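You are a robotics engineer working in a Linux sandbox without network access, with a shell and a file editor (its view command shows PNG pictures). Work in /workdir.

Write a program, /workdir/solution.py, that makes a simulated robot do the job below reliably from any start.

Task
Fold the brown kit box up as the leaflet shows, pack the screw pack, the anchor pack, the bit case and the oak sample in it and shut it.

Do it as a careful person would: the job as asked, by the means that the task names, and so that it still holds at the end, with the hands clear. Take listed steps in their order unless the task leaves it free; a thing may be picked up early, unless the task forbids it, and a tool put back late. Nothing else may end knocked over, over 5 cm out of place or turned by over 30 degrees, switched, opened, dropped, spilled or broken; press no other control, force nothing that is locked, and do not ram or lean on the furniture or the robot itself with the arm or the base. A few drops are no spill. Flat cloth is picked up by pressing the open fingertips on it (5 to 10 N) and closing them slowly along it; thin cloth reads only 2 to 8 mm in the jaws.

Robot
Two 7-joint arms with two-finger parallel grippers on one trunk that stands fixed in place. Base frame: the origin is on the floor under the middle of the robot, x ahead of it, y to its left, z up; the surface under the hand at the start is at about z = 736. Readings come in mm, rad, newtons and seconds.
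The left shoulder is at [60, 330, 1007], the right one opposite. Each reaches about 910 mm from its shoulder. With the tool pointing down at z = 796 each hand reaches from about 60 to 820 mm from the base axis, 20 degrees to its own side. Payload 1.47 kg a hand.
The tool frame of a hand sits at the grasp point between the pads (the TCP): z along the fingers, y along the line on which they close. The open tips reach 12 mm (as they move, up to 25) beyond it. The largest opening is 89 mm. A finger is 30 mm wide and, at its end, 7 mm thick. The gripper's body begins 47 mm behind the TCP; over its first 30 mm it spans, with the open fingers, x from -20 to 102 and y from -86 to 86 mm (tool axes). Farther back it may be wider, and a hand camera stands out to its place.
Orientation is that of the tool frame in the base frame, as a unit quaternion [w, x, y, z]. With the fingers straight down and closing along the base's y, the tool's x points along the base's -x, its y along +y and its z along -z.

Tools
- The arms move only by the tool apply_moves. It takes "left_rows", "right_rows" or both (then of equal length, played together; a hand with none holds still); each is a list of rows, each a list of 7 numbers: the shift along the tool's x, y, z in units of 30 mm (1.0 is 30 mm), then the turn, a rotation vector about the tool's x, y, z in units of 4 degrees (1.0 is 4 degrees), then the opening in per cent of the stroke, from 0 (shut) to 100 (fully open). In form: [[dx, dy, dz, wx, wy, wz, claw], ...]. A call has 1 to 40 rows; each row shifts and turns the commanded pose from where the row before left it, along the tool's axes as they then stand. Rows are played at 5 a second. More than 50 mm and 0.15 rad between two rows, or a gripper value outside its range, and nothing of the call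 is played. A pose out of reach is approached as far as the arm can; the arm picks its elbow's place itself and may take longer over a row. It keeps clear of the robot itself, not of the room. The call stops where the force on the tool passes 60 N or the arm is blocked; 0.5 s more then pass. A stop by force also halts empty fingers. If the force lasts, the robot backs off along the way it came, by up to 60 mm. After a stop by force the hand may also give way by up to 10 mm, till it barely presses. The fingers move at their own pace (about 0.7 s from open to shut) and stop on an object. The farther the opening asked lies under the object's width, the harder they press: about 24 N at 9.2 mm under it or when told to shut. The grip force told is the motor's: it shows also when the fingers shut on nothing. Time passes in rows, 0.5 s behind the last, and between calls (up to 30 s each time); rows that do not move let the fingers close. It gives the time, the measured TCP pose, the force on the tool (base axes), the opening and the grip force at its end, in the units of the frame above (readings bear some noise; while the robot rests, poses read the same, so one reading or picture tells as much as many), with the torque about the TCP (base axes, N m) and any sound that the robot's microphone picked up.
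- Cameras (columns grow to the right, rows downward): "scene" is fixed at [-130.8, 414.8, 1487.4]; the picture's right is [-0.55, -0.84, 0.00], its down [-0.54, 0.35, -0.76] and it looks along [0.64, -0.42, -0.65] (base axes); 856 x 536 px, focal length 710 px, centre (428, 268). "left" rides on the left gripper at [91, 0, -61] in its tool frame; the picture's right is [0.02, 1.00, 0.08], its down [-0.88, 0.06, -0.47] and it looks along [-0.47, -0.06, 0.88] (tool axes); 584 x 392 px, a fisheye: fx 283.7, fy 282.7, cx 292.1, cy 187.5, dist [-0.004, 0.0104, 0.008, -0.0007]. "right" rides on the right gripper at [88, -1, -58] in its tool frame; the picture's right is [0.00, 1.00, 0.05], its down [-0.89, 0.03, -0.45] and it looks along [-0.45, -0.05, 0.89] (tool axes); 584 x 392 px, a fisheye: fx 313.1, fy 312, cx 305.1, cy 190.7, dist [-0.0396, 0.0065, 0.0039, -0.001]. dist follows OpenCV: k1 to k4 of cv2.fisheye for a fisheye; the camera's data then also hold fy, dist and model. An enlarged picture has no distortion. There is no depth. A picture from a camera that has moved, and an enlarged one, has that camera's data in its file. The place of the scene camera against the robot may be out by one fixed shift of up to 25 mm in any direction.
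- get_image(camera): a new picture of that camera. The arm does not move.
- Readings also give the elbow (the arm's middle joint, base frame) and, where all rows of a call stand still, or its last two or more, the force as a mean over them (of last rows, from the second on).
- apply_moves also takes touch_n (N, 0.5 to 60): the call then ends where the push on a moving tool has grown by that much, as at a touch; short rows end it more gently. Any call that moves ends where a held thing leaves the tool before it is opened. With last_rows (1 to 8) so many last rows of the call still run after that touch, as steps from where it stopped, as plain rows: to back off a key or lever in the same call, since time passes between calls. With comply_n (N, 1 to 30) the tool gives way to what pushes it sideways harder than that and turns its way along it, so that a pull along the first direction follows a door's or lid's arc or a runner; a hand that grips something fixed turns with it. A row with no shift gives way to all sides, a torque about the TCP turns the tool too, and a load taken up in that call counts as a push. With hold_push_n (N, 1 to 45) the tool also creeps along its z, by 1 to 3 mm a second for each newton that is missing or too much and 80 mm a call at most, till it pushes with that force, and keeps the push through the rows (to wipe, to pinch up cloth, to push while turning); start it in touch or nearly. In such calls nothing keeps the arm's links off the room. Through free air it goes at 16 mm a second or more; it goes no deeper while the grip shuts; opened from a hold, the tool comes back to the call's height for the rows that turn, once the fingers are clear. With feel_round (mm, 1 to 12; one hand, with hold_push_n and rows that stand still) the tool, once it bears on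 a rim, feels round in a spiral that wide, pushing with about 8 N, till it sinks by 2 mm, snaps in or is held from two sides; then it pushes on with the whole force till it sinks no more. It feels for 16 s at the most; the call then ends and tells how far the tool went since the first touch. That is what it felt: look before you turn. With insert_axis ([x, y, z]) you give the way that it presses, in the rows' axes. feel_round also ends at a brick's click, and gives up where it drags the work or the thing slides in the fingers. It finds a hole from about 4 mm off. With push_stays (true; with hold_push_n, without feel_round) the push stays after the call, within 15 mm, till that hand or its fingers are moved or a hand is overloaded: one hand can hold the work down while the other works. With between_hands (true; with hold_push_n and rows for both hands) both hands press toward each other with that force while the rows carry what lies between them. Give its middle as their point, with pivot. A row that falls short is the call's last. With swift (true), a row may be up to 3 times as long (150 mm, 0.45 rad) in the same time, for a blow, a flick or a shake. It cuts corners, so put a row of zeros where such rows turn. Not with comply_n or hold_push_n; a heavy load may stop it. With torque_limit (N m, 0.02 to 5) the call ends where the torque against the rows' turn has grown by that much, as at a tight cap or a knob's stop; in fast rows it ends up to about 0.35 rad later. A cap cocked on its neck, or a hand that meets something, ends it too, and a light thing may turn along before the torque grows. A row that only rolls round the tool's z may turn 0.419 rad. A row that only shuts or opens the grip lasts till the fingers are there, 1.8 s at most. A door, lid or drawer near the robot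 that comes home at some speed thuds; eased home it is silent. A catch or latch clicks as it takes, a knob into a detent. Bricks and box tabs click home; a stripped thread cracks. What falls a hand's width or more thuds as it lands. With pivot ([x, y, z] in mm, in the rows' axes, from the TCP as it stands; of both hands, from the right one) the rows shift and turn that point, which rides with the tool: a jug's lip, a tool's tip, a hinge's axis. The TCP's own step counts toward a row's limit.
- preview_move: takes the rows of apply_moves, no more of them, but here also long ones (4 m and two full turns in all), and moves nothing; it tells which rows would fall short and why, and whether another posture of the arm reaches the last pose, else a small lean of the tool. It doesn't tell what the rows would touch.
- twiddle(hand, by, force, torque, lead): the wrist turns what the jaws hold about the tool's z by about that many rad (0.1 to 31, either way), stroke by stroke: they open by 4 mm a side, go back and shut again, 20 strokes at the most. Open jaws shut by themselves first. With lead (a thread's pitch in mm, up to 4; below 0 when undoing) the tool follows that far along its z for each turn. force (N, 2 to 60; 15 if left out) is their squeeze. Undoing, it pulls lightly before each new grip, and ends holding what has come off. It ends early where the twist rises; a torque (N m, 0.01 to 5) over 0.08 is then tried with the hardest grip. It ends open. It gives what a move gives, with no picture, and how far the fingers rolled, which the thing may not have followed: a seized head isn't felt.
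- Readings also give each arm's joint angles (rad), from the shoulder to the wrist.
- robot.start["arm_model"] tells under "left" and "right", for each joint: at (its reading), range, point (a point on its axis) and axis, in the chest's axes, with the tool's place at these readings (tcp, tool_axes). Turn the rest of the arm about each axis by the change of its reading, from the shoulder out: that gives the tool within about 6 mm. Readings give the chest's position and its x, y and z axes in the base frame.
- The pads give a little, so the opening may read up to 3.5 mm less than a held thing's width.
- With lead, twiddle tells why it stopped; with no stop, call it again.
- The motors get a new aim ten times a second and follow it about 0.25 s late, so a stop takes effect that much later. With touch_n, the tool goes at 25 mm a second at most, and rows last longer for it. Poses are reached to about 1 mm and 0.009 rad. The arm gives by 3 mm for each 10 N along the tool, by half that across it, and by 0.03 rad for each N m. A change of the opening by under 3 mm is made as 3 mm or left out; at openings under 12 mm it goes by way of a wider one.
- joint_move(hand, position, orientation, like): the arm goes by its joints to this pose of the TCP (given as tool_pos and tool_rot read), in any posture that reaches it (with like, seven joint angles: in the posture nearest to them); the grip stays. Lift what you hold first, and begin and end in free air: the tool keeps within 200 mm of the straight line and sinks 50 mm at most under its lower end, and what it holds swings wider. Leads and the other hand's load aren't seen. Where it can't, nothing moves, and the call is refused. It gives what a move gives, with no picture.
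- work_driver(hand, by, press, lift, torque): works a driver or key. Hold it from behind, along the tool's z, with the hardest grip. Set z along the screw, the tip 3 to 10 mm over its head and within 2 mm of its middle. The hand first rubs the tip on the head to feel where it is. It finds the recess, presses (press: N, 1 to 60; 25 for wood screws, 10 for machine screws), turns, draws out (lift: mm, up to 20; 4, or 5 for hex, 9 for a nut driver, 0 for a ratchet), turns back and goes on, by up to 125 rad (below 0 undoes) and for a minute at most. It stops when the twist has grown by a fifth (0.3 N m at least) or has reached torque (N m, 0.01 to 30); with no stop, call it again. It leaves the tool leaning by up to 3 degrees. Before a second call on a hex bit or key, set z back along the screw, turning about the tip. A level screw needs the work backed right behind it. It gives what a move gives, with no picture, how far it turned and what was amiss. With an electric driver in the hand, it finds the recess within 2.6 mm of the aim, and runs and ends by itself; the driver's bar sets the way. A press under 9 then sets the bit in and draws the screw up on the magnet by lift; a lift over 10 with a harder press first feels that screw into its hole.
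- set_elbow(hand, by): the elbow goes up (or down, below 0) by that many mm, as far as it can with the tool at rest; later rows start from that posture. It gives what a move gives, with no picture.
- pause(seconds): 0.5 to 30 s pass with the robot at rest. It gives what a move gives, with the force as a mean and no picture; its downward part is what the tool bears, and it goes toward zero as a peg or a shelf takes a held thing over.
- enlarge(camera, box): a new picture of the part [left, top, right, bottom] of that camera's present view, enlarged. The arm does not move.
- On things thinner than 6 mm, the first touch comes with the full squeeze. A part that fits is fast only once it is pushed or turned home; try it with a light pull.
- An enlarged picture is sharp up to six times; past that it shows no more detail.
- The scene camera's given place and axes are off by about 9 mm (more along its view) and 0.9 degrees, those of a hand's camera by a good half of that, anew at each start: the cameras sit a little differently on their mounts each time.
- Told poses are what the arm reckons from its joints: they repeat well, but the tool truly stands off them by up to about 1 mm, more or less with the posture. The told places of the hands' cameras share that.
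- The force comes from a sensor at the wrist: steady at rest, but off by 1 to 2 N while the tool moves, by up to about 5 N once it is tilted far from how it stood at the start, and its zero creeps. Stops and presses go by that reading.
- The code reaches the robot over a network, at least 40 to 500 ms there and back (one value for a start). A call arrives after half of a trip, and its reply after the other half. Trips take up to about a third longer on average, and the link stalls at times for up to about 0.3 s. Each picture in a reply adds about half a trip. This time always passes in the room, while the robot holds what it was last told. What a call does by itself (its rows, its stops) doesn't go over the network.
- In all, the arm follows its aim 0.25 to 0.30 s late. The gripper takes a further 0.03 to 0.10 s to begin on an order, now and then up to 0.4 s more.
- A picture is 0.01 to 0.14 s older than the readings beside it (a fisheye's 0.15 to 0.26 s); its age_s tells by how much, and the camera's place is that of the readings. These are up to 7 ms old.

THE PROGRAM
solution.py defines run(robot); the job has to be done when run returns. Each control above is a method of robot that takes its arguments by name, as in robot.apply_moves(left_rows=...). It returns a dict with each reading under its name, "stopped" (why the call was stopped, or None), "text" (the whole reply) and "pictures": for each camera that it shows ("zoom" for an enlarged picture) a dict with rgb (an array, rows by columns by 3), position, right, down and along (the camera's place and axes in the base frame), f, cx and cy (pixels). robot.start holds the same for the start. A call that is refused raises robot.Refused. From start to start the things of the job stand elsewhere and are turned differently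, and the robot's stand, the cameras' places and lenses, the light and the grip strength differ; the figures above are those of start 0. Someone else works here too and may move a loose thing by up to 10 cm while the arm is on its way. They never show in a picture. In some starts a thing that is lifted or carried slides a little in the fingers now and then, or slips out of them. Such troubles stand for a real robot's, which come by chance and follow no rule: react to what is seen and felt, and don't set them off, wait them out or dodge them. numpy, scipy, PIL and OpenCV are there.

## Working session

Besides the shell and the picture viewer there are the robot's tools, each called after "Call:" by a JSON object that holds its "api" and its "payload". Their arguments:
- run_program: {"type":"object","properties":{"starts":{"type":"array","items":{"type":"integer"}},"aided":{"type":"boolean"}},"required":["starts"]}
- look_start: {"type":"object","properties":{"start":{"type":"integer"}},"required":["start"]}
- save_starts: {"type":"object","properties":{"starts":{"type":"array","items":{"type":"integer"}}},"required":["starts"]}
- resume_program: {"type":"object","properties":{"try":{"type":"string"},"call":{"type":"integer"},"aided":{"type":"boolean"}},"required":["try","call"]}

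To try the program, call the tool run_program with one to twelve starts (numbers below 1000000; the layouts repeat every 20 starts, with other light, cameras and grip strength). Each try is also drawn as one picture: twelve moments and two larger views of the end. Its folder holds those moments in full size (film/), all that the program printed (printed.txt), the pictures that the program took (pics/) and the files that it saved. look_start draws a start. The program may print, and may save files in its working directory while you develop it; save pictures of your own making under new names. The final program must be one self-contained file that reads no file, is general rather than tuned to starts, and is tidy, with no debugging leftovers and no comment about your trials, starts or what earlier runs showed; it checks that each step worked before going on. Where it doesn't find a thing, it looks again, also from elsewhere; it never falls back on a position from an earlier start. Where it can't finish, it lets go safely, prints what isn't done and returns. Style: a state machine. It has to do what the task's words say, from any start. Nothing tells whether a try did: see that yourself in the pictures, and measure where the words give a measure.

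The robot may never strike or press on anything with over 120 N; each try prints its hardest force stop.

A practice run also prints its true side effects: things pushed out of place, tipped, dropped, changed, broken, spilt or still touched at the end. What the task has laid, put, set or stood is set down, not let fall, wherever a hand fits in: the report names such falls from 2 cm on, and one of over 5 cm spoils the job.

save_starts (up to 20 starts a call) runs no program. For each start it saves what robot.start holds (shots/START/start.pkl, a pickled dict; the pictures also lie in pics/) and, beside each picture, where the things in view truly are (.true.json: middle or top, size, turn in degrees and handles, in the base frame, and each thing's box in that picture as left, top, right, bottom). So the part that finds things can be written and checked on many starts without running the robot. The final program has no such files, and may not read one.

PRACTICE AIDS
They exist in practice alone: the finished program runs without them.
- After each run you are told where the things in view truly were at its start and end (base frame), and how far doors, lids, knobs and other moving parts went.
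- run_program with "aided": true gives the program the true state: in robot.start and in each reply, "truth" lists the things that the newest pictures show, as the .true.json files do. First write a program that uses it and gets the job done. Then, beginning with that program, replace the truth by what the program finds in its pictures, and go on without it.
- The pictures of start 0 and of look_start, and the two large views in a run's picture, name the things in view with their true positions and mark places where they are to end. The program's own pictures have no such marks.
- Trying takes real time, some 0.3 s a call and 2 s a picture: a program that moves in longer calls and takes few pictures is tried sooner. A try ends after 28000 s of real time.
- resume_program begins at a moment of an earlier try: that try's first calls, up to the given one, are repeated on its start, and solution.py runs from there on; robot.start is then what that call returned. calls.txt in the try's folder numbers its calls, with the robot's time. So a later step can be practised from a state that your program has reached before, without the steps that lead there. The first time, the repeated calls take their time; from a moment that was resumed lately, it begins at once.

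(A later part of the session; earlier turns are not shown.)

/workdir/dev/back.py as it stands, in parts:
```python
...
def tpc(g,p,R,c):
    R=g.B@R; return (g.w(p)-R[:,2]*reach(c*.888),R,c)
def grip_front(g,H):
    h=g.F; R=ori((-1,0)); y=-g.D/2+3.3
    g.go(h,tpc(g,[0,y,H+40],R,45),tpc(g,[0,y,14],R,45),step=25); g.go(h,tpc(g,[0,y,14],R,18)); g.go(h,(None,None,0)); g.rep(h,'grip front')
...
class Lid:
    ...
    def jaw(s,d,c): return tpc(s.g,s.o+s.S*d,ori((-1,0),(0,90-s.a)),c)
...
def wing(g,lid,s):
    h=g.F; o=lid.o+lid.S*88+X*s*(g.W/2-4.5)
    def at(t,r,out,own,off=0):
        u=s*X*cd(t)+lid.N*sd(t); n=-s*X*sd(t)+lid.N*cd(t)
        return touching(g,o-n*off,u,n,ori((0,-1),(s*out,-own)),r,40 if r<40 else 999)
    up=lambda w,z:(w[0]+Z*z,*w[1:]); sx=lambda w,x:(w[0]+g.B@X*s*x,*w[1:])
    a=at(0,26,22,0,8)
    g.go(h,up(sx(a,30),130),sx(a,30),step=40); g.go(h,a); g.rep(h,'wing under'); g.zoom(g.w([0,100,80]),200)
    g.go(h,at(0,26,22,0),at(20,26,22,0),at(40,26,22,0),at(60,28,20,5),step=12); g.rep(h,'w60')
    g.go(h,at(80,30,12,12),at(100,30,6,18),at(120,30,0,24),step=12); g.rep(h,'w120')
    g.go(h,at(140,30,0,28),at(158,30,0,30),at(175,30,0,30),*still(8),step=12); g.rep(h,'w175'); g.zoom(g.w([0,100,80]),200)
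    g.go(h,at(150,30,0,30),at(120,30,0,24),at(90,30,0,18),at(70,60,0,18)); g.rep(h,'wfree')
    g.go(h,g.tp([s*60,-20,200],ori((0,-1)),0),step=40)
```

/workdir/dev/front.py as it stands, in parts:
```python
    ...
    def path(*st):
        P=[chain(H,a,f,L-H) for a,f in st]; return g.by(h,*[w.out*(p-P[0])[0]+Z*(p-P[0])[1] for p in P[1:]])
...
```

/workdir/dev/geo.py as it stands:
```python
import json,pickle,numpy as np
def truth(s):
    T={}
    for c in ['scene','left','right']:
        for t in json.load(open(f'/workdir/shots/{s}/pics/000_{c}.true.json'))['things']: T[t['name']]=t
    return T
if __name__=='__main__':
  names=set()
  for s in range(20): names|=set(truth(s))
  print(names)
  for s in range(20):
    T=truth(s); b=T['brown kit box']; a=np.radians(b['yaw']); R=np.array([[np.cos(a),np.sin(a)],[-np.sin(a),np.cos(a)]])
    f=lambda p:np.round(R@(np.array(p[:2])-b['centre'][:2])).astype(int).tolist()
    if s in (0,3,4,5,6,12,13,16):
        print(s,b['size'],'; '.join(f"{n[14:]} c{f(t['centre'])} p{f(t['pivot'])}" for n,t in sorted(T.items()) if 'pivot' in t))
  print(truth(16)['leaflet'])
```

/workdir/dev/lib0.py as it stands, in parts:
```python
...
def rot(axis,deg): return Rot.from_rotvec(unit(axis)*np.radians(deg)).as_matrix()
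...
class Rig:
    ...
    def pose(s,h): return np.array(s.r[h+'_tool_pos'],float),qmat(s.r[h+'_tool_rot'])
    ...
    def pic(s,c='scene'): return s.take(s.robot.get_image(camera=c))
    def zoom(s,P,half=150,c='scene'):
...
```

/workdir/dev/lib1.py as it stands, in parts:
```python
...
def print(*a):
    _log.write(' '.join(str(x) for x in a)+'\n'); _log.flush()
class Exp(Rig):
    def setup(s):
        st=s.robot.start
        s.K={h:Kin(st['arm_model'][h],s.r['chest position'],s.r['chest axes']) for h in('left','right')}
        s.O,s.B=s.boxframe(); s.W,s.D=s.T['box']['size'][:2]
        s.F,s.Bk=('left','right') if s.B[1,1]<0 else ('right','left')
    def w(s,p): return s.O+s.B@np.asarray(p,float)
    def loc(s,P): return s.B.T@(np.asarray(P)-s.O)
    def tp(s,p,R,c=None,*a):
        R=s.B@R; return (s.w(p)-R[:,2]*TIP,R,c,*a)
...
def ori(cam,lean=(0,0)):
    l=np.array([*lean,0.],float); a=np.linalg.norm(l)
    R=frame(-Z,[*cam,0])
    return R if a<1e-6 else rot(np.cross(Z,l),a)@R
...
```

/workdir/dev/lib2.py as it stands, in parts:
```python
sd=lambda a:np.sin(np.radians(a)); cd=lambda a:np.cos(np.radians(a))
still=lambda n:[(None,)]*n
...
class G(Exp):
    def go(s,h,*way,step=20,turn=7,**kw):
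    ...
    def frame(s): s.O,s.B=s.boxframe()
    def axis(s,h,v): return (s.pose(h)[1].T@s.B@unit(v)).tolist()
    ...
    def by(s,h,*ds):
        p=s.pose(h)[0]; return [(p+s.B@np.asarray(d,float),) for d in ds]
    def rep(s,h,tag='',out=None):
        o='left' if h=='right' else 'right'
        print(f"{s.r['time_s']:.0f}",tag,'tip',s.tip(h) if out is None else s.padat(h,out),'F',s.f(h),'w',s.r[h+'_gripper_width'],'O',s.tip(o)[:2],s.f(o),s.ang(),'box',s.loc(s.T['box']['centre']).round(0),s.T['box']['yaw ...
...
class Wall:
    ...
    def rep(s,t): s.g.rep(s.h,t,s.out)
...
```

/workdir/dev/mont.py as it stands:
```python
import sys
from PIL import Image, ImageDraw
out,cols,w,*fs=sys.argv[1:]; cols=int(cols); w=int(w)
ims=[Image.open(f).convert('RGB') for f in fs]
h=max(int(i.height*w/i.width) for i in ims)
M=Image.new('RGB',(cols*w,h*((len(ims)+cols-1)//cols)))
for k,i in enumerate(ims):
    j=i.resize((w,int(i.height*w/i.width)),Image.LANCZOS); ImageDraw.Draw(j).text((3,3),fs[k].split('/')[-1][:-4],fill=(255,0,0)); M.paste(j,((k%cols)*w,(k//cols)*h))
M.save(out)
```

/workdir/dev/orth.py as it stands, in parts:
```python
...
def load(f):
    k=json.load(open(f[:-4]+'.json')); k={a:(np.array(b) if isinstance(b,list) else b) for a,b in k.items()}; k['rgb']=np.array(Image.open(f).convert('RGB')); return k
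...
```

View /workdir/dev/v.png

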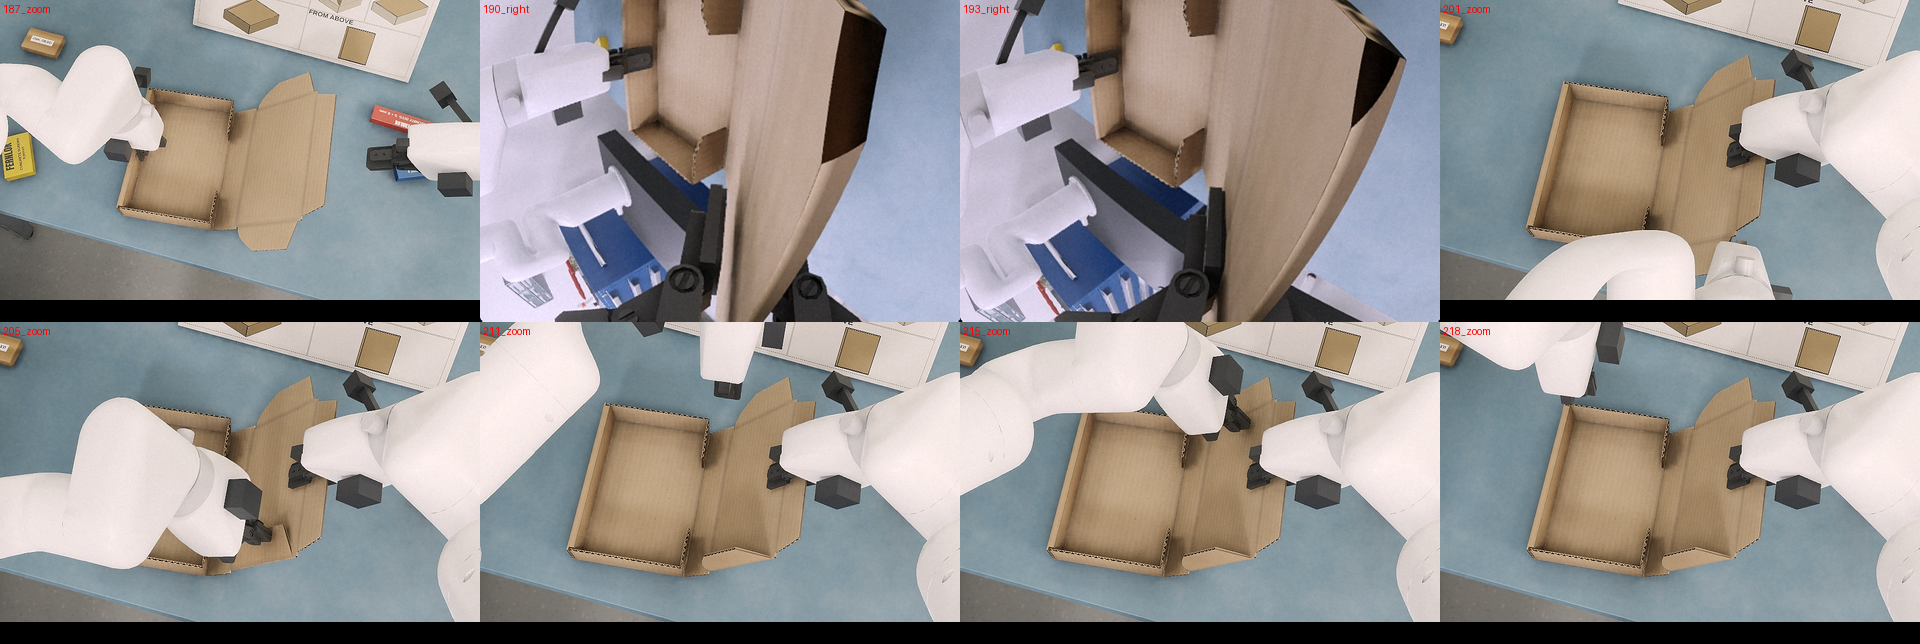

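```bash
cd /workdir && cat >> dev/back.py <<'E'
def slide(g,xy,yaw):
    p,R=g.pose(g.F); l=g.loc(p); Rl=g.B.T@R
    g.O=np.array([*xy,g.O[2]]); g.B=rot(Z,yaw); g.go(g.F,(g.w(l),g.B@Rl),turn=5); g.rep(g.F,'slid')
def flap(g,H):
    h=g.Bk
    def at(b,l,f,c,d=6):
        lid=Lid(g,H,b,l); a=lid.a+f
        return tpc(g,lid.o+lid.S*lid.L+d*np.array([0,cd(a),sd(a)]),ori((-1,0),(0,90-a)),c)
    g.go(h,(None,None,15)); g.go(h,at(47,10,0,15)); g.go(h,(None,None,0)); g.rep(h,'flap pinched')
    for st in ((44,8,25),(40,7,50),(36,6,70),(33,5,88)):
        g.go(h,at(*st,0),step=8); g.rep(h,f'flap {st}')
    g.zoom(g.w([0,100,80]),200)
    g.go(h,at(38,7,65,0),at(42,8,42,0),step=8); g.go(h,(None,None,30)); g.go(h,at(42,8,42,30,70)); g.rep(h,'flap free')
E
cat > dev/e7.py <<'E'
def run(robot):
    g=G(robot); g.pic(); g.setup(); F,B=g.F,g.Bk; W,D=g.W,g.D; g.O[2]=740
    H=49.5
    slide(g,(456,110),211)
    lid=Lid(g,H,42,6); h=B
    g.go(h,lid.jaw(lid.L+90,100),lid.jaw(lid.L+10,100),lid.jaw(lid.L+10,20),lid.jaw(lid.L-25,20),step=25); g.rep(h,'straddle')
    g.go(h,(None,None,0)); g.rep(h,'pinch')
    lid=Lid(g,H,47,10); g.go(h,lid.jaw(lid.L-25,0)); g.rep(h,'up'); g.pic()
    g.go(F,(None,None,55)); g.rep(F,'F open'); g.go(F,*g.by(F,[0,0,100])); g.go(F,g.tp([0,-40,200],ori((0,-1)),0),step=40,turn=8); g.rep(F,'F up')
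    for s in (-1,1): wing(g,lid,s)
    g.go(F,g.tp([0,-70,150],ori((-1,0)),50),step=40,turn=8)
    grip_front(g,H); flap(g,H)
    g.zoom(g.w([0,100,80]),200)
E
dev/x dev/front.py dev/back.py dev/e7.py
```

```text
(no output)
```

Call:
{"api": "resume_program", "payload": {"try": "038_start148", "call": 143, "aided": true}}

```text
start 148: the program ran to its end; ended at 302 s after 44 calls; force stops 0; side effects: kit box front is still touched; kit box inner is still touched; picture: runs/040_start148/film.png
truly, at the start (base frame, mm): brown kit box middle [464.0, 28.0, 741.0], turned 180.0 degrees; screw pack middle [437.0, 307.0, 749.0], turned 26.0 degrees; brown kit box inside top [464.0, 26.0, 743.0], turned 180.0 degrees; anchor pack middle [544.0, -363.0, 750.0], turned -73.0 degrees; bit case middle [624.0, -342.0, 749.0], turned 81.0 degrees; oak sample middle [663.0, 338.0, 749.0], turned -96.0 degrees; brown kit box left lid wing middle [585.0, -173.0, 741.0], turned to 0.0 degrees (shut 90.0, open 0.0); leaflet middle [829.0, -150.0, 873.0], turned -97.0 degrees; brown kit box left back ear middle [595.0, -73.0, 741.0], turned to 0.0 degrees (shut 90.0, open 0.0); brown kit box lid flap middle [463.0, -261.0, 741.0], turned to 0.0 degrees (shut 90.0, open 0.0); brown kit box lid middle [463.0, -170.0, 741.0], turned to 0.0 degrees (shut 90.0, open 0.0); brown kit box inner wall middle [464.0, 184.0, 741.0], turned to -0.0 degrees (shut 90.0, open 0.0); brown kit box wall top middle [464.0, 157.0, 741.0], turned to -0.0 degrees (shut 90.0, open 0.0); brown kit box front wall middle [464.0, 129.0, 741.0], turned to -0.0 degrees (shut 90.0, open 0.0); brown kit box right front ear middle [332.0, 132.0, 741.0], turned to -0.0 degrees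 (shut 90.0, open 0.0); brown kit box back wall middle [463.0, -74.0, 741.0], turned to -0.0 degrees (shut 90.0, open 0.0)
truly, at the end (base frame, mm): brown kit box middle [461.0, 113.0, 742.0], turned -149.0 degrees; screw pack middle [437.0, 307.0, 749.0], turned 26.0 degrees; brown kit box inside top [462.0, 111.0, 743.0], turned -149.0 degrees; anchor pack middle [544.0, -363.0, 750.0], turned -73.0 degrees; bit case middle [624.0, -342.0, 749.0], turned 81.0 degrees; oak sample middle [663.0, 338.0, 749.0], turned -96.0 degrees; brown kit box wall top middle [423.0, 176.0, 791.0], turned to 90.1 degrees (shut 90.0, open 0.0); brown kit box inner wall middle [425.0, 173.0, 767.0], turned to 90.4 degrees (shut 90.0, open 0.0); brown kit box front wall middle [421.0, 179.0, 767.0], turned to 89.5 degrees (shut 90.0, open 0.0); brown kit box lid flap middle [568.0, -65.0, 901.0], turned to 43.2 degrees (shut 90.0, open 0.0); brown kit box left front ear middle [489.0, 215.0, 767.0], turned to 89.6 degrees (shut 90.0, open 0.0); brown kit box right side middle [369.0, 57.0, 766.0], turned to 89.6 degrees (shut 90.0, open 0.0); brown kit box left side middle [553.0, 168.0, 766.0], turned to 89.7 degrees (shut 90.0, open 0.0); brown kit box lid middle [544.0, -25.0, 827.0], turned to 7.7 degrees (shut 90.0, open 0.0); brown kit box right back ear middle [430.0, 9.0, 766.0], turned to 89.7 degrees (shut 90.0, open 0.0); brown kit box back wall middle [510.0, 31.0, 758.0], turned to 41.2 degrees (shut 90.0, open 0.0)
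truly, parts that move: brown kit box left lid wing turns from 90 (shut) to 0 (open) degrees: 0 at the start, 0 to 0 on the way, 0 at the end; brown kit box left back ear turns from 90 (shut) to 0 (open) degrees: 0 at the start, 0 to 89.4 on the way, 89.2 at the end; brown kit box lid flap turns from 90 (shut) to 0 (open) degrees: 0 at the start, 0 to 87.6 on the way, 43.2 at the end; brown kit box lid turns from 90 (shut) to 0 (open) degrees: 0 at the start, 0 to 11.3 on the way, 7.7 at the end; brown kit box inner wall turns from 90 (shut) to 0 (open) degrees: -0 at the start, -0 to 90.4 on the way, 90.4 at the end; brown kit box wall top turns from 90 (shut) to 0 (open) degrees: -0 at the start, -0 to 93.4 on the way, 90.1 at the end; brown kit box front wall turns from 90 (shut) to 0 (open) degrees: -0 at the start, -0 to 89.5 on the way, 89.5 at the end; brown kit box right front ear turns from 90 (shut) to 0 (open) degrees: -0 at the start, -0 to -0 on the way, -0 at the end
```

```bash
cd /workdir && dev/show 4 480
```

```text
/workdir/runs/040_start148
239 slid tip [ -0.7 -72.7 15.9] F [-0.4 0.1 0.2] w 9.6 bw=36 fw=90 iw=89 lbe=89 lfe=90 ls=90 rbe=90 rs=90 wt=91 box [-5. 1. 2.] -149.0 0
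243 straddle tip [ -0.4 192.7 122.4] F [ 0.4 -0.7 0.4] w 18.0 fw=90 iw=89 lfe=90 ls=90 lid=6 lf=1 rs=90 wt=91 box [-5. 1. 2.] -149.0 0
244 pinch tip [ -0.3 192.4 122.8] F [ 0.7 -0.6 0.5] w 2.9 fw=90 iw=89 lfe=90 ls=90 lid=6 rs=90 wt=91 box [-5. 1. 2.] -149.0 0
245 up tip [ 0.5 175.1 136.9] F [ 0.3 -0.9 0.5] w 2.9 fw=90 iw=89 lfe=90 ls=90 lid=9 rs=90 wt=91 box [-5. 1. 2.] -149.0 0
247 F open tip [ -0.6 -73.1 15.8] F [-0.4 -0. -0.1] w 48.7 fw=89 iw=89 lfe=90 ls=90 lid=9 rs=90 wt=90 box [-5. 1. 2.] -149.0 0
251 F up tip [ 0.1 -39.5 200. ] F [-0.4 -0.2 0.1] w 0.0 bw=47 fw=89 iw=89 lbe=89 lid=9 rbe=90 wt=90 box [-4. 0. 2.] -149.0 0
 REM ['left hand out of reach, approached as far as the arm can: row 7 (row 7: the arm is stretched; short by 32.0 mm and 0.035 rad)']
 REM ['left hand out of reach, approached as far as the arm can: row 2 (row 2: the arm is stretched; short by 10.0 mm and 0.017 rad)']
255 wing under tip [-125. 151.3 184.3] F [-0.3 -0.1 0.2] w 0.0 bw=47 lbe=89 ls=90 lid=10 rbe=90 rs=90 wt=90 box [-5. 1. 2.] -149.0 0
 REM ['left hand out of reach, approached as far as the arm can: row 2 (row 2: the arm is stretched; short by 12.0 mm and 0.017 rad)']
256 w60 tip [-124.4 153.5 173.1] F [-0.2 0. 0. ] w 0.0 bw=47 lbe=89 ls=90 lid=10 rbe=90 rs=90 wt=90 box [-4. 0. 2.] -149.0 0
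259 w120 tip [-93.8 129.1 130.9] F [-0.3 -0.3 -0.1] w 0.0 bw=47 lbe=89 lfe=90 ls=90 lid=10 rbe=90 wt=90 box [-4. 0. 2.] -149.0 0
262 w175 tip [-76.7 149.3 116.9] F [-0.4 -0.1 0.1] w 0.0 bw=47 lbe=89 lfe=90 ls=90 lid=10 rbe=90 wt=90 box [-5. 1. 2.] -149.0 0
264 wfree tip [-142.4 123.8 133.8] F [-0.1 0.1 0. ] w 0.0 bw=47 lbe=89 lfe=90 ls=90 lid=10 rbe=90 rs=90 box [-5. 1. 2.] -149.0 0
 REM ['left hand out of reach, approached as far as the arm can: row 7 (row 7: the arm would meet the other arm; short by 4.0 mm and 0.0 rad)']
 REM ['left hand out of reach, approached as far as the arm can: row 1 (row 1: the arm would meet the other arm; short by 14.0 mm and 0.0 rad)']
270 wing under tip [132.5 168.7 209.9] F [-0.2 -0.1 0.1] w 0.0 bw=47 lbe=89 ls=90 lid=10 rbe=90 rs=90 wt=90 box [-4. 0. 1.] -149.0 0
 REM ['left hand out of reach, approached as far as the arm can: row 1 (row 1: the arm would meet the other arm; short by 10.0 mm and 0.0 rad)']
272 w60 tip [132.5 168.7 208.7] F [-0.3 -0.2 0.1] w 0.0 bw=47 lbe=89 ls=90 lid=10 rbe=90 rs=90 wt=90 box [-4. 0. 2.] -149.0 0
275 w120 tip [ 92.5 129.7 130.7] F [-0.2 0.2 0.2] w 0.0 bw=47 iw=89 lbe=89 lid=10 rbe=90 rs=90 wt=90 box [-4. 0. 1.] -149.0 0
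278 w175 tip [ 77.4 148.5 116.9] F [-0.1 -0. -0.2] w 0.0 bw=47 iw=89 lbe=89 lid=10 rbe=90 rs=90 wt=90 box [-5. 1. 2.] -149.0 0
280 wfree tip [141.6 123. 134.2] F [-0.4 -0. -0.3] w 0.0 bw=47 lbe=89 ls=90 lid=9 rbe=90 rs=90 wt=90 box [-5. 1. 2.] -149.0 0
289 grip front tip [ -0.1 -73.4 15.3] F [-0.1 -0. 0. ] w 9.6 fw=90 iw=90 lfe=90 ls=90 lid=9 rs=90 wt=90 box [-4. 0. 2.] -149.0 0
292 flap pinched tip [ 0.5 191.7 163.3] F [ 0.6 -0.7 0.2] w 2.9 fw=90 iw=90 lfe=90 ls=90 lid=8 lf=1 rs=90 wt=90 box [-5. 1. 2.] -149.0 0
293 flap (44, 8, 25) tip [ -0.9 202.1 154.3] F [ 0.6 -0.5 1. ] w 2.9 fw=90 iw=90 lfe=90 ls=90 lid=11 lf=24 rs=90 wt=90 box [-6. 0. 2.] -149.0 0
295 flap (40, 7, 50) tip [ 0. 210.9 144.1] F [-0.5 -0.4 0. ] w 3.2 fw=90 iw=90 lfe=90 ls=90 lid=11 lf=49 rs=90 wt=90 box [-6. 0. 2.] -149.0 0
296 flap (36, 6, 70) tip [ -0.1 220.5 132. ] F [ 0.2 -0.9 -0.5] w 3.2 fw=90 iw=90 lfe=90 ls=90 lid=9 lf=69 rs=90 wt=90 box [-6. 0. 2.] -149.0 0
297 flap (33, 5, 88) tip [ -0.3 226.8 121.9] F [-0.3 -1.2 -0.8] w 2.9 fw=90 iw=90 lfe=90 ls=90 lid=8 lf=87 rs=90 wt=90 box [-5. 1. 2.] -149.0 0
302 flap free tip [ 0.5 202.8 214.3] F [ 0.2 -0. -0.3] w 26.7 bw=41 fw=90 iw=90 lfe=90 ls=90 lid=8 lf=43 rbe=90 rs=90 wt=90 box [-6. 0. 2.] -149.0 0
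187 302.1 s enlarge
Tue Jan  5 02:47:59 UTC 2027
```

View /workdir/dev/v.png

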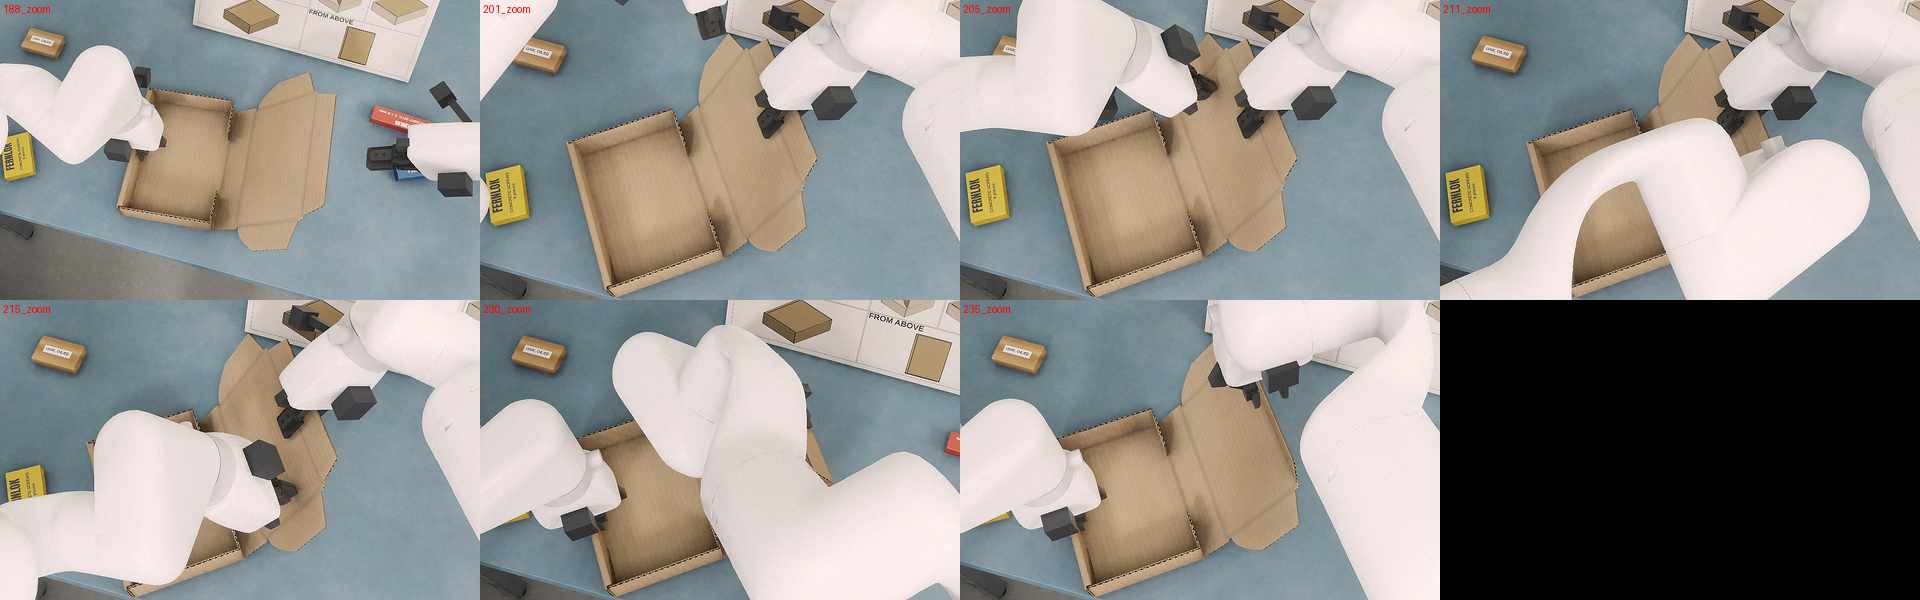

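```bash
cd /workdir
python3 - <<'E'
import re
s=open('/workdir/dev/back.py').read()
a=s.index("    a=at(0,26,22,0,8)"); b=s.index("    g.go(h,at(140,30")
s=s[:a]+'''    R=ori((0,-1),(s*14,-22)); e=o+s*X*40-lid.N*24-lid.S*8
    g.go(h,g.tp([s*(g.W/2+55),40,125],R,0),g.tp(e+s*X*20,R,0),step=40); g.rep(h,'wing beside')
    ax=g.axis(h,-s*X)
    g.go(h,g.tp(e+s*X*8,R,0),*still(7),hold_push_n=3,insert_axis=ax); g.rep(h,'wing touch'); g.zoom(g.w([0,100,80]),200)
    for t0,t1 in ((0,20),(20,40),(40,60)):
        g.go(h,*g.by(h,*[40*(s*X*(cd(t)-cd(t0))+lid.N*(sd(t)-sd(t0))) for t in ((t0+t1)/2,t1)]),step=12); g.rep(h,f'w{t1}')
    g.go(h,at(80,28,12,22),at(100,30,6,22),at(120,30,0,24),step=12); g.rep(h,'w120')
'''+s[b:]
s=s.replace("g.go(h,g.tp([s*60,-20,200],ori((0,-1)),0),step=40)","g.go(h,g.tp([s*120,20,135],ori((0,-1),(0,-20)),0),step=40)")
open('/workdir/dev/back.py','w').write(s)
s=open('/workdir/dev/e7.py').read()
s=s.replace("slide(g,(456,110),211)","slide(g,(450,100),183); g.pic(); g.frame(); g.O[2]=740").replace("[0,-40,200]","[0,-40,140]")
open('/workdir/dev/e7.py','w').write(s)
import pickle
st=pickle.load(open('/workdir/shots/148/start.pkl','rb')); print(st['arm_model']['right'])
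E
dev/x dev/front.py dev/back.py dev/e7.py
```

```text
{'at': [-0.66933, 0.60842, 1.1678, 1.53362, -0.56374, 1.3741, -2.59722], 'range': [[-3.05433, 3.05433], [-2.02458, 2.05949], [-3.05433, 3.05433], [-0.05236, 3.15905], [-3.05433, 3.05433], [-1.65806, 3.10669], [-3.05433, 3.05433]], 'point': [[60.0, -330.0, 0.0], [60.0, -330.0, 0.0], [191.3, -433.9, 240.4], [234.6, -406.5, 228.7], [554.3, -261.4, 226.6], [554.3, -261.4, 226.6], [619.4, -221.8, 129.7]], 'axis': [[0.0, 0.0, 1.0], [0.6204, 0.7843, 0.0], [0.4483, -0.3546, 0.8206], [-0.3487, 0.7758, 0.5258], [0.8391, 0.5083, -0.1935], [-0.5178, 0.8555, 0.0019], [0.0007, 0.0026, -1.0]], 'slides': [False, False, False, False, False, False, False], 'tcp': [619.5, -221.4, -20.1], 'tool_axes': [[-1.0, 0.0001, -0.0007], [0.0001, 1.0, 0.0026], [0.0007, 0.0026, -1.0]]}
```

Call:
{"api": "resume_program", "payload": {"try": "038_start148", "call": 143, "aided": true}}

```text
start 148: the program ran to its end; ended at 311 s after 49 calls; force stops 0; side effects: kit box front is still touched; kit box inner is still touched; picture: runs/041_start148/film.png
truly, at the start (base frame, mm): brown kit box middle [464.0, 28.0, 741.0], turned 180.0 degrees; screw pack middle [437.0, 307.0, 749.0], turned 26.0 degrees; brown kit box inside top [464.0, 26.0, 743.0], turned 180.0 degrees; anchor pack middle [544.0, -363.0, 750.0], turned -73.0 degrees; bit case middle [624.0, -342.0, 749.0], turned 81.0 degrees; oak sample middle [663.0, 338.0, 749.0], turned -96.0 degrees; brown kit box left lid wing middle [585.0, -173.0, 741.0], turned to 0.0 degrees (shut 90.0, open 0.0); leaflet middle [829.0, -150.0, 873.0], turned -97.0 degrees; brown kit box left back ear middle [595.0, -73.0, 741.0], turned to 0.0 degrees (shut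 90.0, open 0.0); brown kit box lid flap middle [463.0, -261.0, 741.0], turned to 0.0 degrees (shut 90.0, open 0.0); brown kit box lid middle [463.0, -170.0, 741.0], turned to 0.0 degrees (shut 90.0, open 0.0); brown kit box inner wall middle [464.0, 184.0, 741.0], turned to -0.0 degrees (shut 90.0, open 0.0); brown kit box wall top middle [464.0, 157.0, 741.0], turned to -0.0 degrees (shut 90.0, open 0.0); brown kit box front wall middle [464.0, 129.0, 741.0], turned to -0.0 degrees (shut 90.0, open 0.0); brown kit box right front ear middle [332.0, 132.0, 741.0], turned to -0.0 degrees (shut 90.0, open 0.0); brown kit box back wall middle [463.0, -74.0, 741.0], turned to -0.0 degrees (shut 90.0, open 0.0)
truly, at the end (base frame, mm): brown kit box middle [453.0, 101.0, 742.0], turned -177.0 degrees; screw pack middle [437.0, 307.0, 749.0], turned 26.0 degrees; brown kit box inside top [453.0, 99.0, 744.0], turned -177.0 degrees; anchor pack middle [544.0, -363.0, 750.0], turned -73.0 degrees; bit case middle [624.0, -342.0, 749.0], turned 81.0 degrees; oak sample middle [663.0, 338.0, 749.0], turned -96.0 degrees; brown kit box wall top middle [449.0, 174.0, 791.0], turned to 90.5 degrees (shut 90.0, open 0.0); brown kit box inner wall middle [449.0, 171.0, 767.0], turned to 90.1 degrees (shut 90.0, open 0.0); brown kit box front wall middle [449.0, 177.0, 767.0], turned to 89.5 degrees (shut 90.0, open 0.0); brown kit box lid flap middle [463.0, -107.0, 902.0], turned to 42.9 degrees (shut 90.0, open 0.0); brown kit box left front ear middle [526.0, 178.0, 767.0], turned to 89.6 degrees (shut 90.0, open 0.0); brown kit box right side middle [346.0, 95.0, 766.0], turned to 89.6 degrees (shut 90.0, open 0.0); brown kit box left side middle [560.0, 106.0, 767.0],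 turned to 89.7 degrees (shut 90.0, open 0.0); brown kit box lid middle [461.0, -60.0, 828.0], turned to 7.7 degrees (shut 90.0, open 0.0); brown kit box right back ear middle [377.0, 23.0, 766.0], turned to 89.7 degrees (shut 90.0, open 0.0); brown kit box left back ear middle [537.0, 31.0, 767.0], turned to 89.1 degrees (shut 90.0, open 0.0)
truly, parts that move: brown kit box left lid wing turns from 90 (shut) to 0 (open) degrees: 0 at the start, 0 to 168.2 on the way, 92.8 at the end; brown kit box left back ear turns from 90 (shut) to 0 (open) degrees: 0 at the start, 0 to 89.4 on the way, 89.1 at the end; brown kit box lid flap turns from 90 (shut) to 0 (open) degrees: 0 at the start, 0 to 87.3 on the way, 42.9 at the end; brown kit box lid turns from 90 (shut) to 0 (open) degrees: 0 at the start, 0 to 10.9 on the way, 7.7 at the end; brown kit box inner wall turns from 90 (shut) to 0 (open) degrees: -0 at the start, -0 to 90.1 on the way, 90.1 at the end; brown kit box wall top turns from 90 (shut) to 0 (open) degrees: -0 at the start, -0 to 93.4 on the way, 90.5 at the end; brown kit box front wall turns from 90 (shut) to 0 (open) degrees: -0 at the start, -0 to 89.5 on the way, 89.5 at the end; brown kit box right front ear turns from 90 (shut) to 0 (open) degrees: -0 at the start, -0 to -0 on the way, -0 at the end
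```

```bash
cd /workdir && dev/show 4 480 | sed -E 's/ (fw|iw|lfe|rfe|ls|rs|wt|lbe|rbe)=[0-9]+//g'
```

```text
/workdir/runs/041_start148
239 slid tip [ -0.6 -73.8 16. ] F [-0.3 0.1 -0.1] w 9.6 bw=37 lf=1 box [-2. -1. 2.] -177.0 0
243 straddle tip [ 0.2 192.5 122.6] F [1.4 0.1 0.5] w 18.0 lid=6 lf=1 box [0. 1. 2.] -177.0 0
244 pinch tip [ 0.2 192.8 122.5] F [1.3 0.3 0.6] w 2.9 lid=6 box [0. 1. 2.] -177.0 0
245 up tip [ -0.5 174.3 137.4] F [1.4 0.2 0.7] w 2.9 lid=9 box [-1. 1. 2.] -177.0 0
247 F open tip [ 1.4 -72.4 15.9] F [-0.4 -0.2 0.1] w 48.7 lid=9 box [-1. 0. 2.] -177.0 0
252 F up tip [ -0.4 -40.2 139.8] F [-0.2 -0.2 0.2] w 0.0 bw=48 lid=9 box [-1. 0. 2.] -177.0 0
255 wing beside tip [-162.6 173.7 92.2] F [-0.1 -0.2 0. ] w 0.0 bw=48 lid=9 box [-1. 0. 2.] -177.0 0
257 wing touch tip [-150.9 173. 92.1] F [-3.1 -0.4 -0.8] w 0.0 bw=48 lid=9 box [ 1. -0. 2.] -177.0 0
259 w20 tip [-149. 161.5 98.6] F [-4.7 1.3 -2.5] w 0.0 bw=48 llw=11 lid=9 box [ 5. -3. 3.] -176.0 1
260 w40 tip [-142.8 150.4 105.4] F [-6.1 0.2 -2.1] w 0.0 bw=48 llw=32 lid=9 box [ 6. -2. 3.] -176.0 1
261 w60 tip [-132.5 142.9 111.3] F [-4.8 -0.5 -1.3] w 0.0 bw=48 llw=56 lid=9 box [ 4. -1. 2.] -176.0 0
263 w120 tip [-93.6 129.1 130.9] F [-5. -0.1 -0.2] w 0.0 bw=47 llw=118 lid=9 box [ 4. -1. 2.] -176.0 0
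266 w175 tip [-76.6 147.8 119.1] F [-2.9 -2.3 1.9] w 0.0 bw=46 llw=168 lid=11 box [ 1. -0. 2.] -177.0 0
269 wfree tip [-138.9 126.9 131.1] F [-0.3 -0.3 -0.2] w 0.0 bw=47 llw=93 lid=10 box [-1. 0. 2.] -177.0 0
275 wing beside tip [162.4 173.3 90.3] F [-0.2 -0.1 -0.1] w 0.0 bw=47 llw=93 lid=10 box [-1. 0. 2.] -177.0 0
277 wing touch tip [148.7 174.6 90.8] F [ 3.5 -0.5 -1. ] w 0.0 bw=47 llw=93 lid=10 rlw=-1 box [-5. 1. 3.] -177.0 1
279 w20 tip [147.6 163.8 98.5] F [ 4.4 1.6 -2.6] w 0.0 bw=47 llw=93 lid=8 rlw=11 box [-8. 0. 3.] -178.0 1
280 w40 tip [141.9 154. 104.8] F [ 6.3 1. -1.7] w 0.0 bw=48 llw=93 lid=8 rlw=28 box [-11. 1. 4.] -179.0 1
281 w60 tip [130.7 145.4 110.4] F [ 5.8 -1.1 0.4] w 0.0 bw=48 llw=93 lid=9 rlw=54 box [-10. 3. 3.] -178.0 1
283 w120 tip [ 92.6 129.7 131. ] F [4.3 0.5 0.4] w 0.0 bw=48 llw=93 lid=8 rlw=116 box [-7. 1. 3.] -178.0 1
286 w175 tip [ 75.5 147.9 118. ] F [ 2. -2.1 1.4] w 0.0 bw=46 llw=93 lid=11 rlw=168 box [-4. 1. 3.] -177.0 1
288 wfree tip [141.7 123.7 133.6] F [-0. -0.1 -0.1] w 0.0 bw=47 llw=93 lid=10 rlw=92 box [-1. 0. 2.] -177.0 0
298 grip front tip [ -0.3 -73.4 14.9] F [-0.2 -0.4 0. ] w 9.6 llw=93 lid=10 rlw=92 box [-1. 0. 2.] -177.0 0
301 flap pinched tip [ 0.3 191.7 163.4] F [ 1.4 -0.2 0.1] w 2.9 llw=93 lid=8 rlw=92 box [-1. 0. 2.] -177.0 0
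302 flap (44, 8, 25) tip [ -0.1 201.5 154.4] F [ 0.8 -0.1 1.3] w 2.9 llw=93 lid=10 lf=24 rlw=92 box [-1. 0. 2.] -177.0 0
304 flap (40, 7, 50) tip [ -0.1 210.8 143.7] F [ 0.1 -0.1 0.8] w 3.2 llw=93 lid=10 lf=50 rlw=92 box [-2. 0. 2.] -177.0 0
305 flap (36, 6, 70) tip [ -0.6 220.5 131.8] F [-0.2 -0.7 -0.6] w 3.2 llw=93 lid=9 lf=69 rlw=92 box [-1. 0. 2.] -177.0 0
306 flap (33, 5, 88) tip [ 0.1 227.7 121.7] F [-1.2 -1.7 -0.6] w 3.2 llw=93 lid=8 lf=87 rlw=92 box [-2. 1. 3.] -177.0 1
311 flap free tip [ 0.5 202.3 215.2] F [0.1 0.3 0.1] w 26.7 lid=8 lf=43 box [-1. 0. 2.] -177.0 0
192 311.1 s enlarge
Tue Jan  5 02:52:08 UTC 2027
```

View /workdir/dev/v.png

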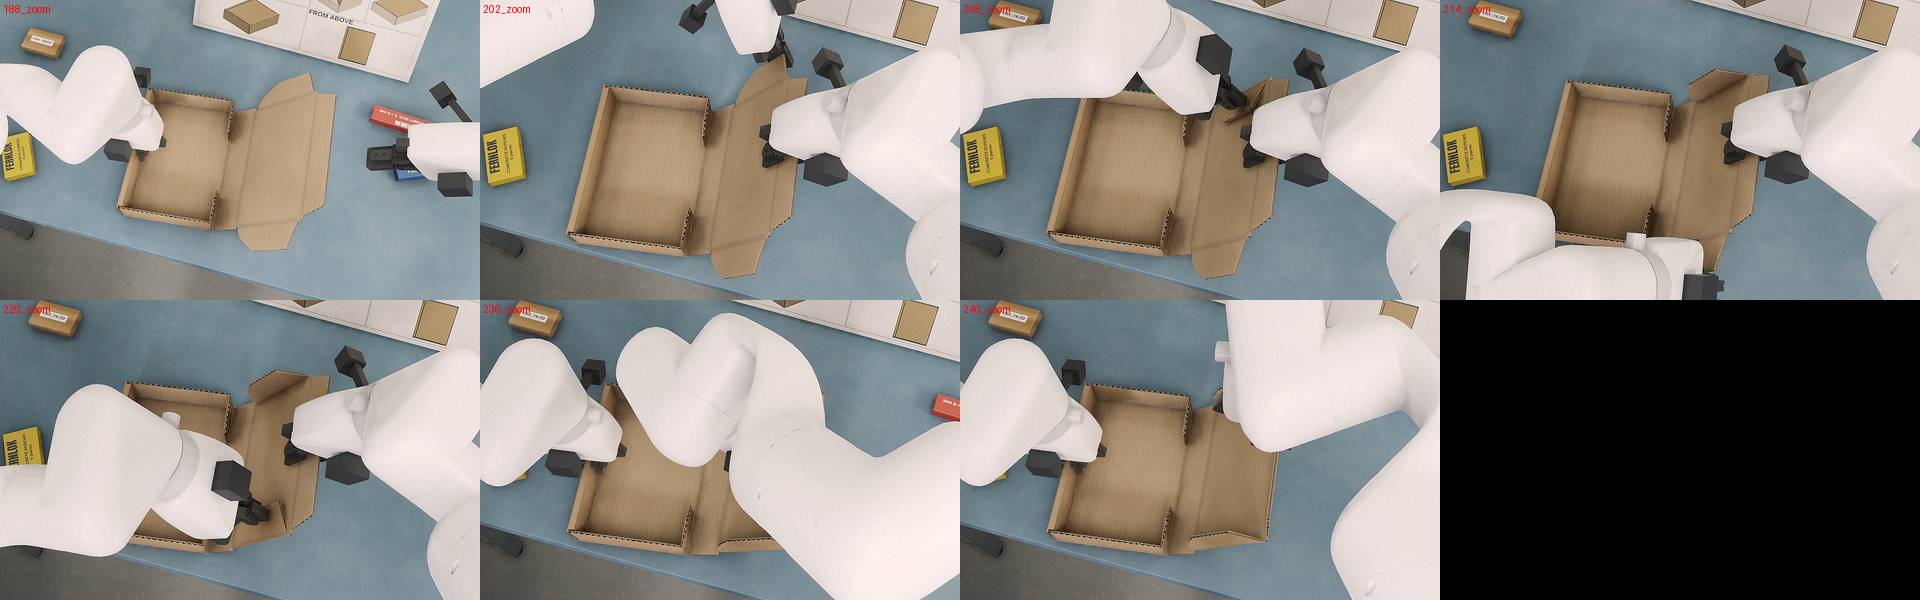

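```bash
cd /workdir
sed -i 's#sed -E .s/ O #sed -E "${3:-}" $d/log.txt | sed -E '"'"'s/ O #; s# $d/log.txt | cut# | cut#' dev/show; cat dev/show; python3 - <<'E'
import sys; sys.path.insert(0,'dev')
from geo import *
for s in range(20):
    T=truth(s); b=T['brown kit box']; o=f"{s} c{b['centre'][:2]} y{b['yaw']:.0f} {b['size'][0]:.0f}x{b['size'][1]:.0f} "
    a=np.radians(b['yaw']); R=np.array([[np.cos(a),np.sin(a)],[-np.sin(a),np.cos(a)]])
    for n in ('screw pack','anchor pack','bit case','oak sample','leaflet'):
        if n in T: t=T[n]; p=R@(np.array(t['centre'][:2])-b['centre'][:2]); o+=f"| {n[0]} {t['size'][0]:.0f}x{t['size'][1]:.0f}x{t['size'][2]:.0f} ({t['centre'][0]:.0f},{t['centre'][1]:.0f}) "
    print(o)
E
python3 dev/mont.py dev/v.png 2 900 runs/039*/pics/190_right.png runs/036*/pics/142_left.png
```

```text
#!/bin/bash
cd /workdir; d=$(dev/last); echo $d; sed -E "${3:-}" $d/log.txt | sed -E 's/ O \[[^]]*\] \[[^]]*\]//; s/ +/ /g' | cut -c1-260; tail -1 $d/calls.txt; date
python3 dev/mont.py dev/v.png ${1:-2} ${2:-600} $(ls $d/pics/*.png | grep -v scene) 2>/dev/null
0 c[477.0, 32.0] y141 212x158 | s 76x49x18 (778,-273) | a 71x47x19 (453,421) | b 107x27x18 (550,312) | o 70x44x18 (588,-276) 
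1 c[535.0, 29.0] y-168 214x157 | s 80x52x19 (786,353) | a 64x43x17 (709,-367) | b 114x28x16 (467,385) | o 70x44x18 (549,-371) 
2 c[498.0, 156.0] y-167 218x165 | s 81x52x19 (618,-263) | a 63x42x19 (641,471) | b 107x27x16 (451,-201) | o 70x44x18 (553,408) 
3 c[485.0, 91.0] y-168 208x168 | s 82x53x17 (857,-294) | a 70x46x19 (483,365) | b 116x29x16 (580,-437) | o 70x44x18 (514,511) 
4 c[631.0, -71.0] y3 197x149 | s 77x50x19 (603,-355) | a 69x46x19 (503,-345) | b 110x27x17 (512,363) | o 70x44x18 (887,219) 
5 c[469.0, -77.0] y25 218x162 | s 83x53x19 (498,-368) | a 70x46x17 (392,409) | b 107x27x16 (636,-404) | o 70x44x18 (581,394) 
6 c[442.0, 105.0] y156 222x146 | s 82x52x17 (453,-406) | a 70x47x19 (479,351) | b 107x27x18 (378,-266) | o 70x44x18 (591,391) 
7 c[412.0, 17.0] y-174 202x158 | s 82x53x17 (368,461) | a 68x45x19 (508,-349) | b 115x29x17 (779,-264) | o 70x44x18 (351,278) 
8 c[464.0, 28.0] y180 214x153 | s 75x48x17 (437,307) | a 62x41x19 (544,-363) | b 112x28x17 (624,-342) | o 70x44x18 (663,338) 
9 c[612.0, 43.0] y171 204x150 | s 76x49x18 (568,-360) | a 68x45x17 (488,306) | b 115x29x17 (734,-392) | o 70x44x18 (679,296) 
10 c[510.0, 31.0] y175 222x144 | s 72x46x18 (511,-420) | a 63x42x17 (487,-346) | b 106x26x17 (463,323) | o 70x44x18 (744,393) 
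11 c[419.0, 63.0] y161 200x150 | s 81x52x19 (346,-322) | a 63x42x18 (547,476) | b 104x26x18 (476,-296) | o 70x44x18 (426,338) 
12 c[437.0, 38.0] y-154 222x141 | s 76x49x17 (438,-348) | a 66x44x19 (322,370) | b 120x30x17 (649,-270) | o 70x44x18 (413,350) 
13 c[493.0, 67.0] y-174 195x169 | s 75x48x17 (482,463) | a 69x46x18 (396,-290) | b 115x29x16 (557,-358) | o 70x44x18 (589,476) 
14 c[507.0, 134.0] y-153 212x154 | s 79x51x18 (526,-232) | a 61x41x19 (606,598) | b 106x26x18 (612,-270) | o 70x44x18 (389,486) 
15 c[496.0, 125.0] y-169 209x157 | s 75x48x18 (577,429) | a 61x41x18 (559,606) | b 114x28x18 (357,-214) | o 70x44x18 (529,-340) 
16 c[414.0, 149.0] y174 221x152 | s 76x48x17 (674,-204) | a 61x41x18 (637,389) | b 117x29x17 (465,-331) | o 70x44x18 (522,517) | l 420x193x265 (739,119) 
17 c[430.0, 271.0] y-171 218x148 | s 78x50x18 (633,-189) | a 68x45x19 (365,520) | b 112x28x16 (411,-159) | o 70x44x18 (646,513) 
18 c[536.0, 81.0] y162 213x152 | s 76x49x19 (611,435) | a 70x46x18 (577,-334) | b 105x26x18 (733,-324) | o 70x44x18 (753,338) 
19 c[410.0, 166.0] y169 205x165 | s 77x49x18 (589,433) | a 64x42x18 (465,-294) | b 121x30x16 (363,-195) | o 70x44x18 (589,560) 
```

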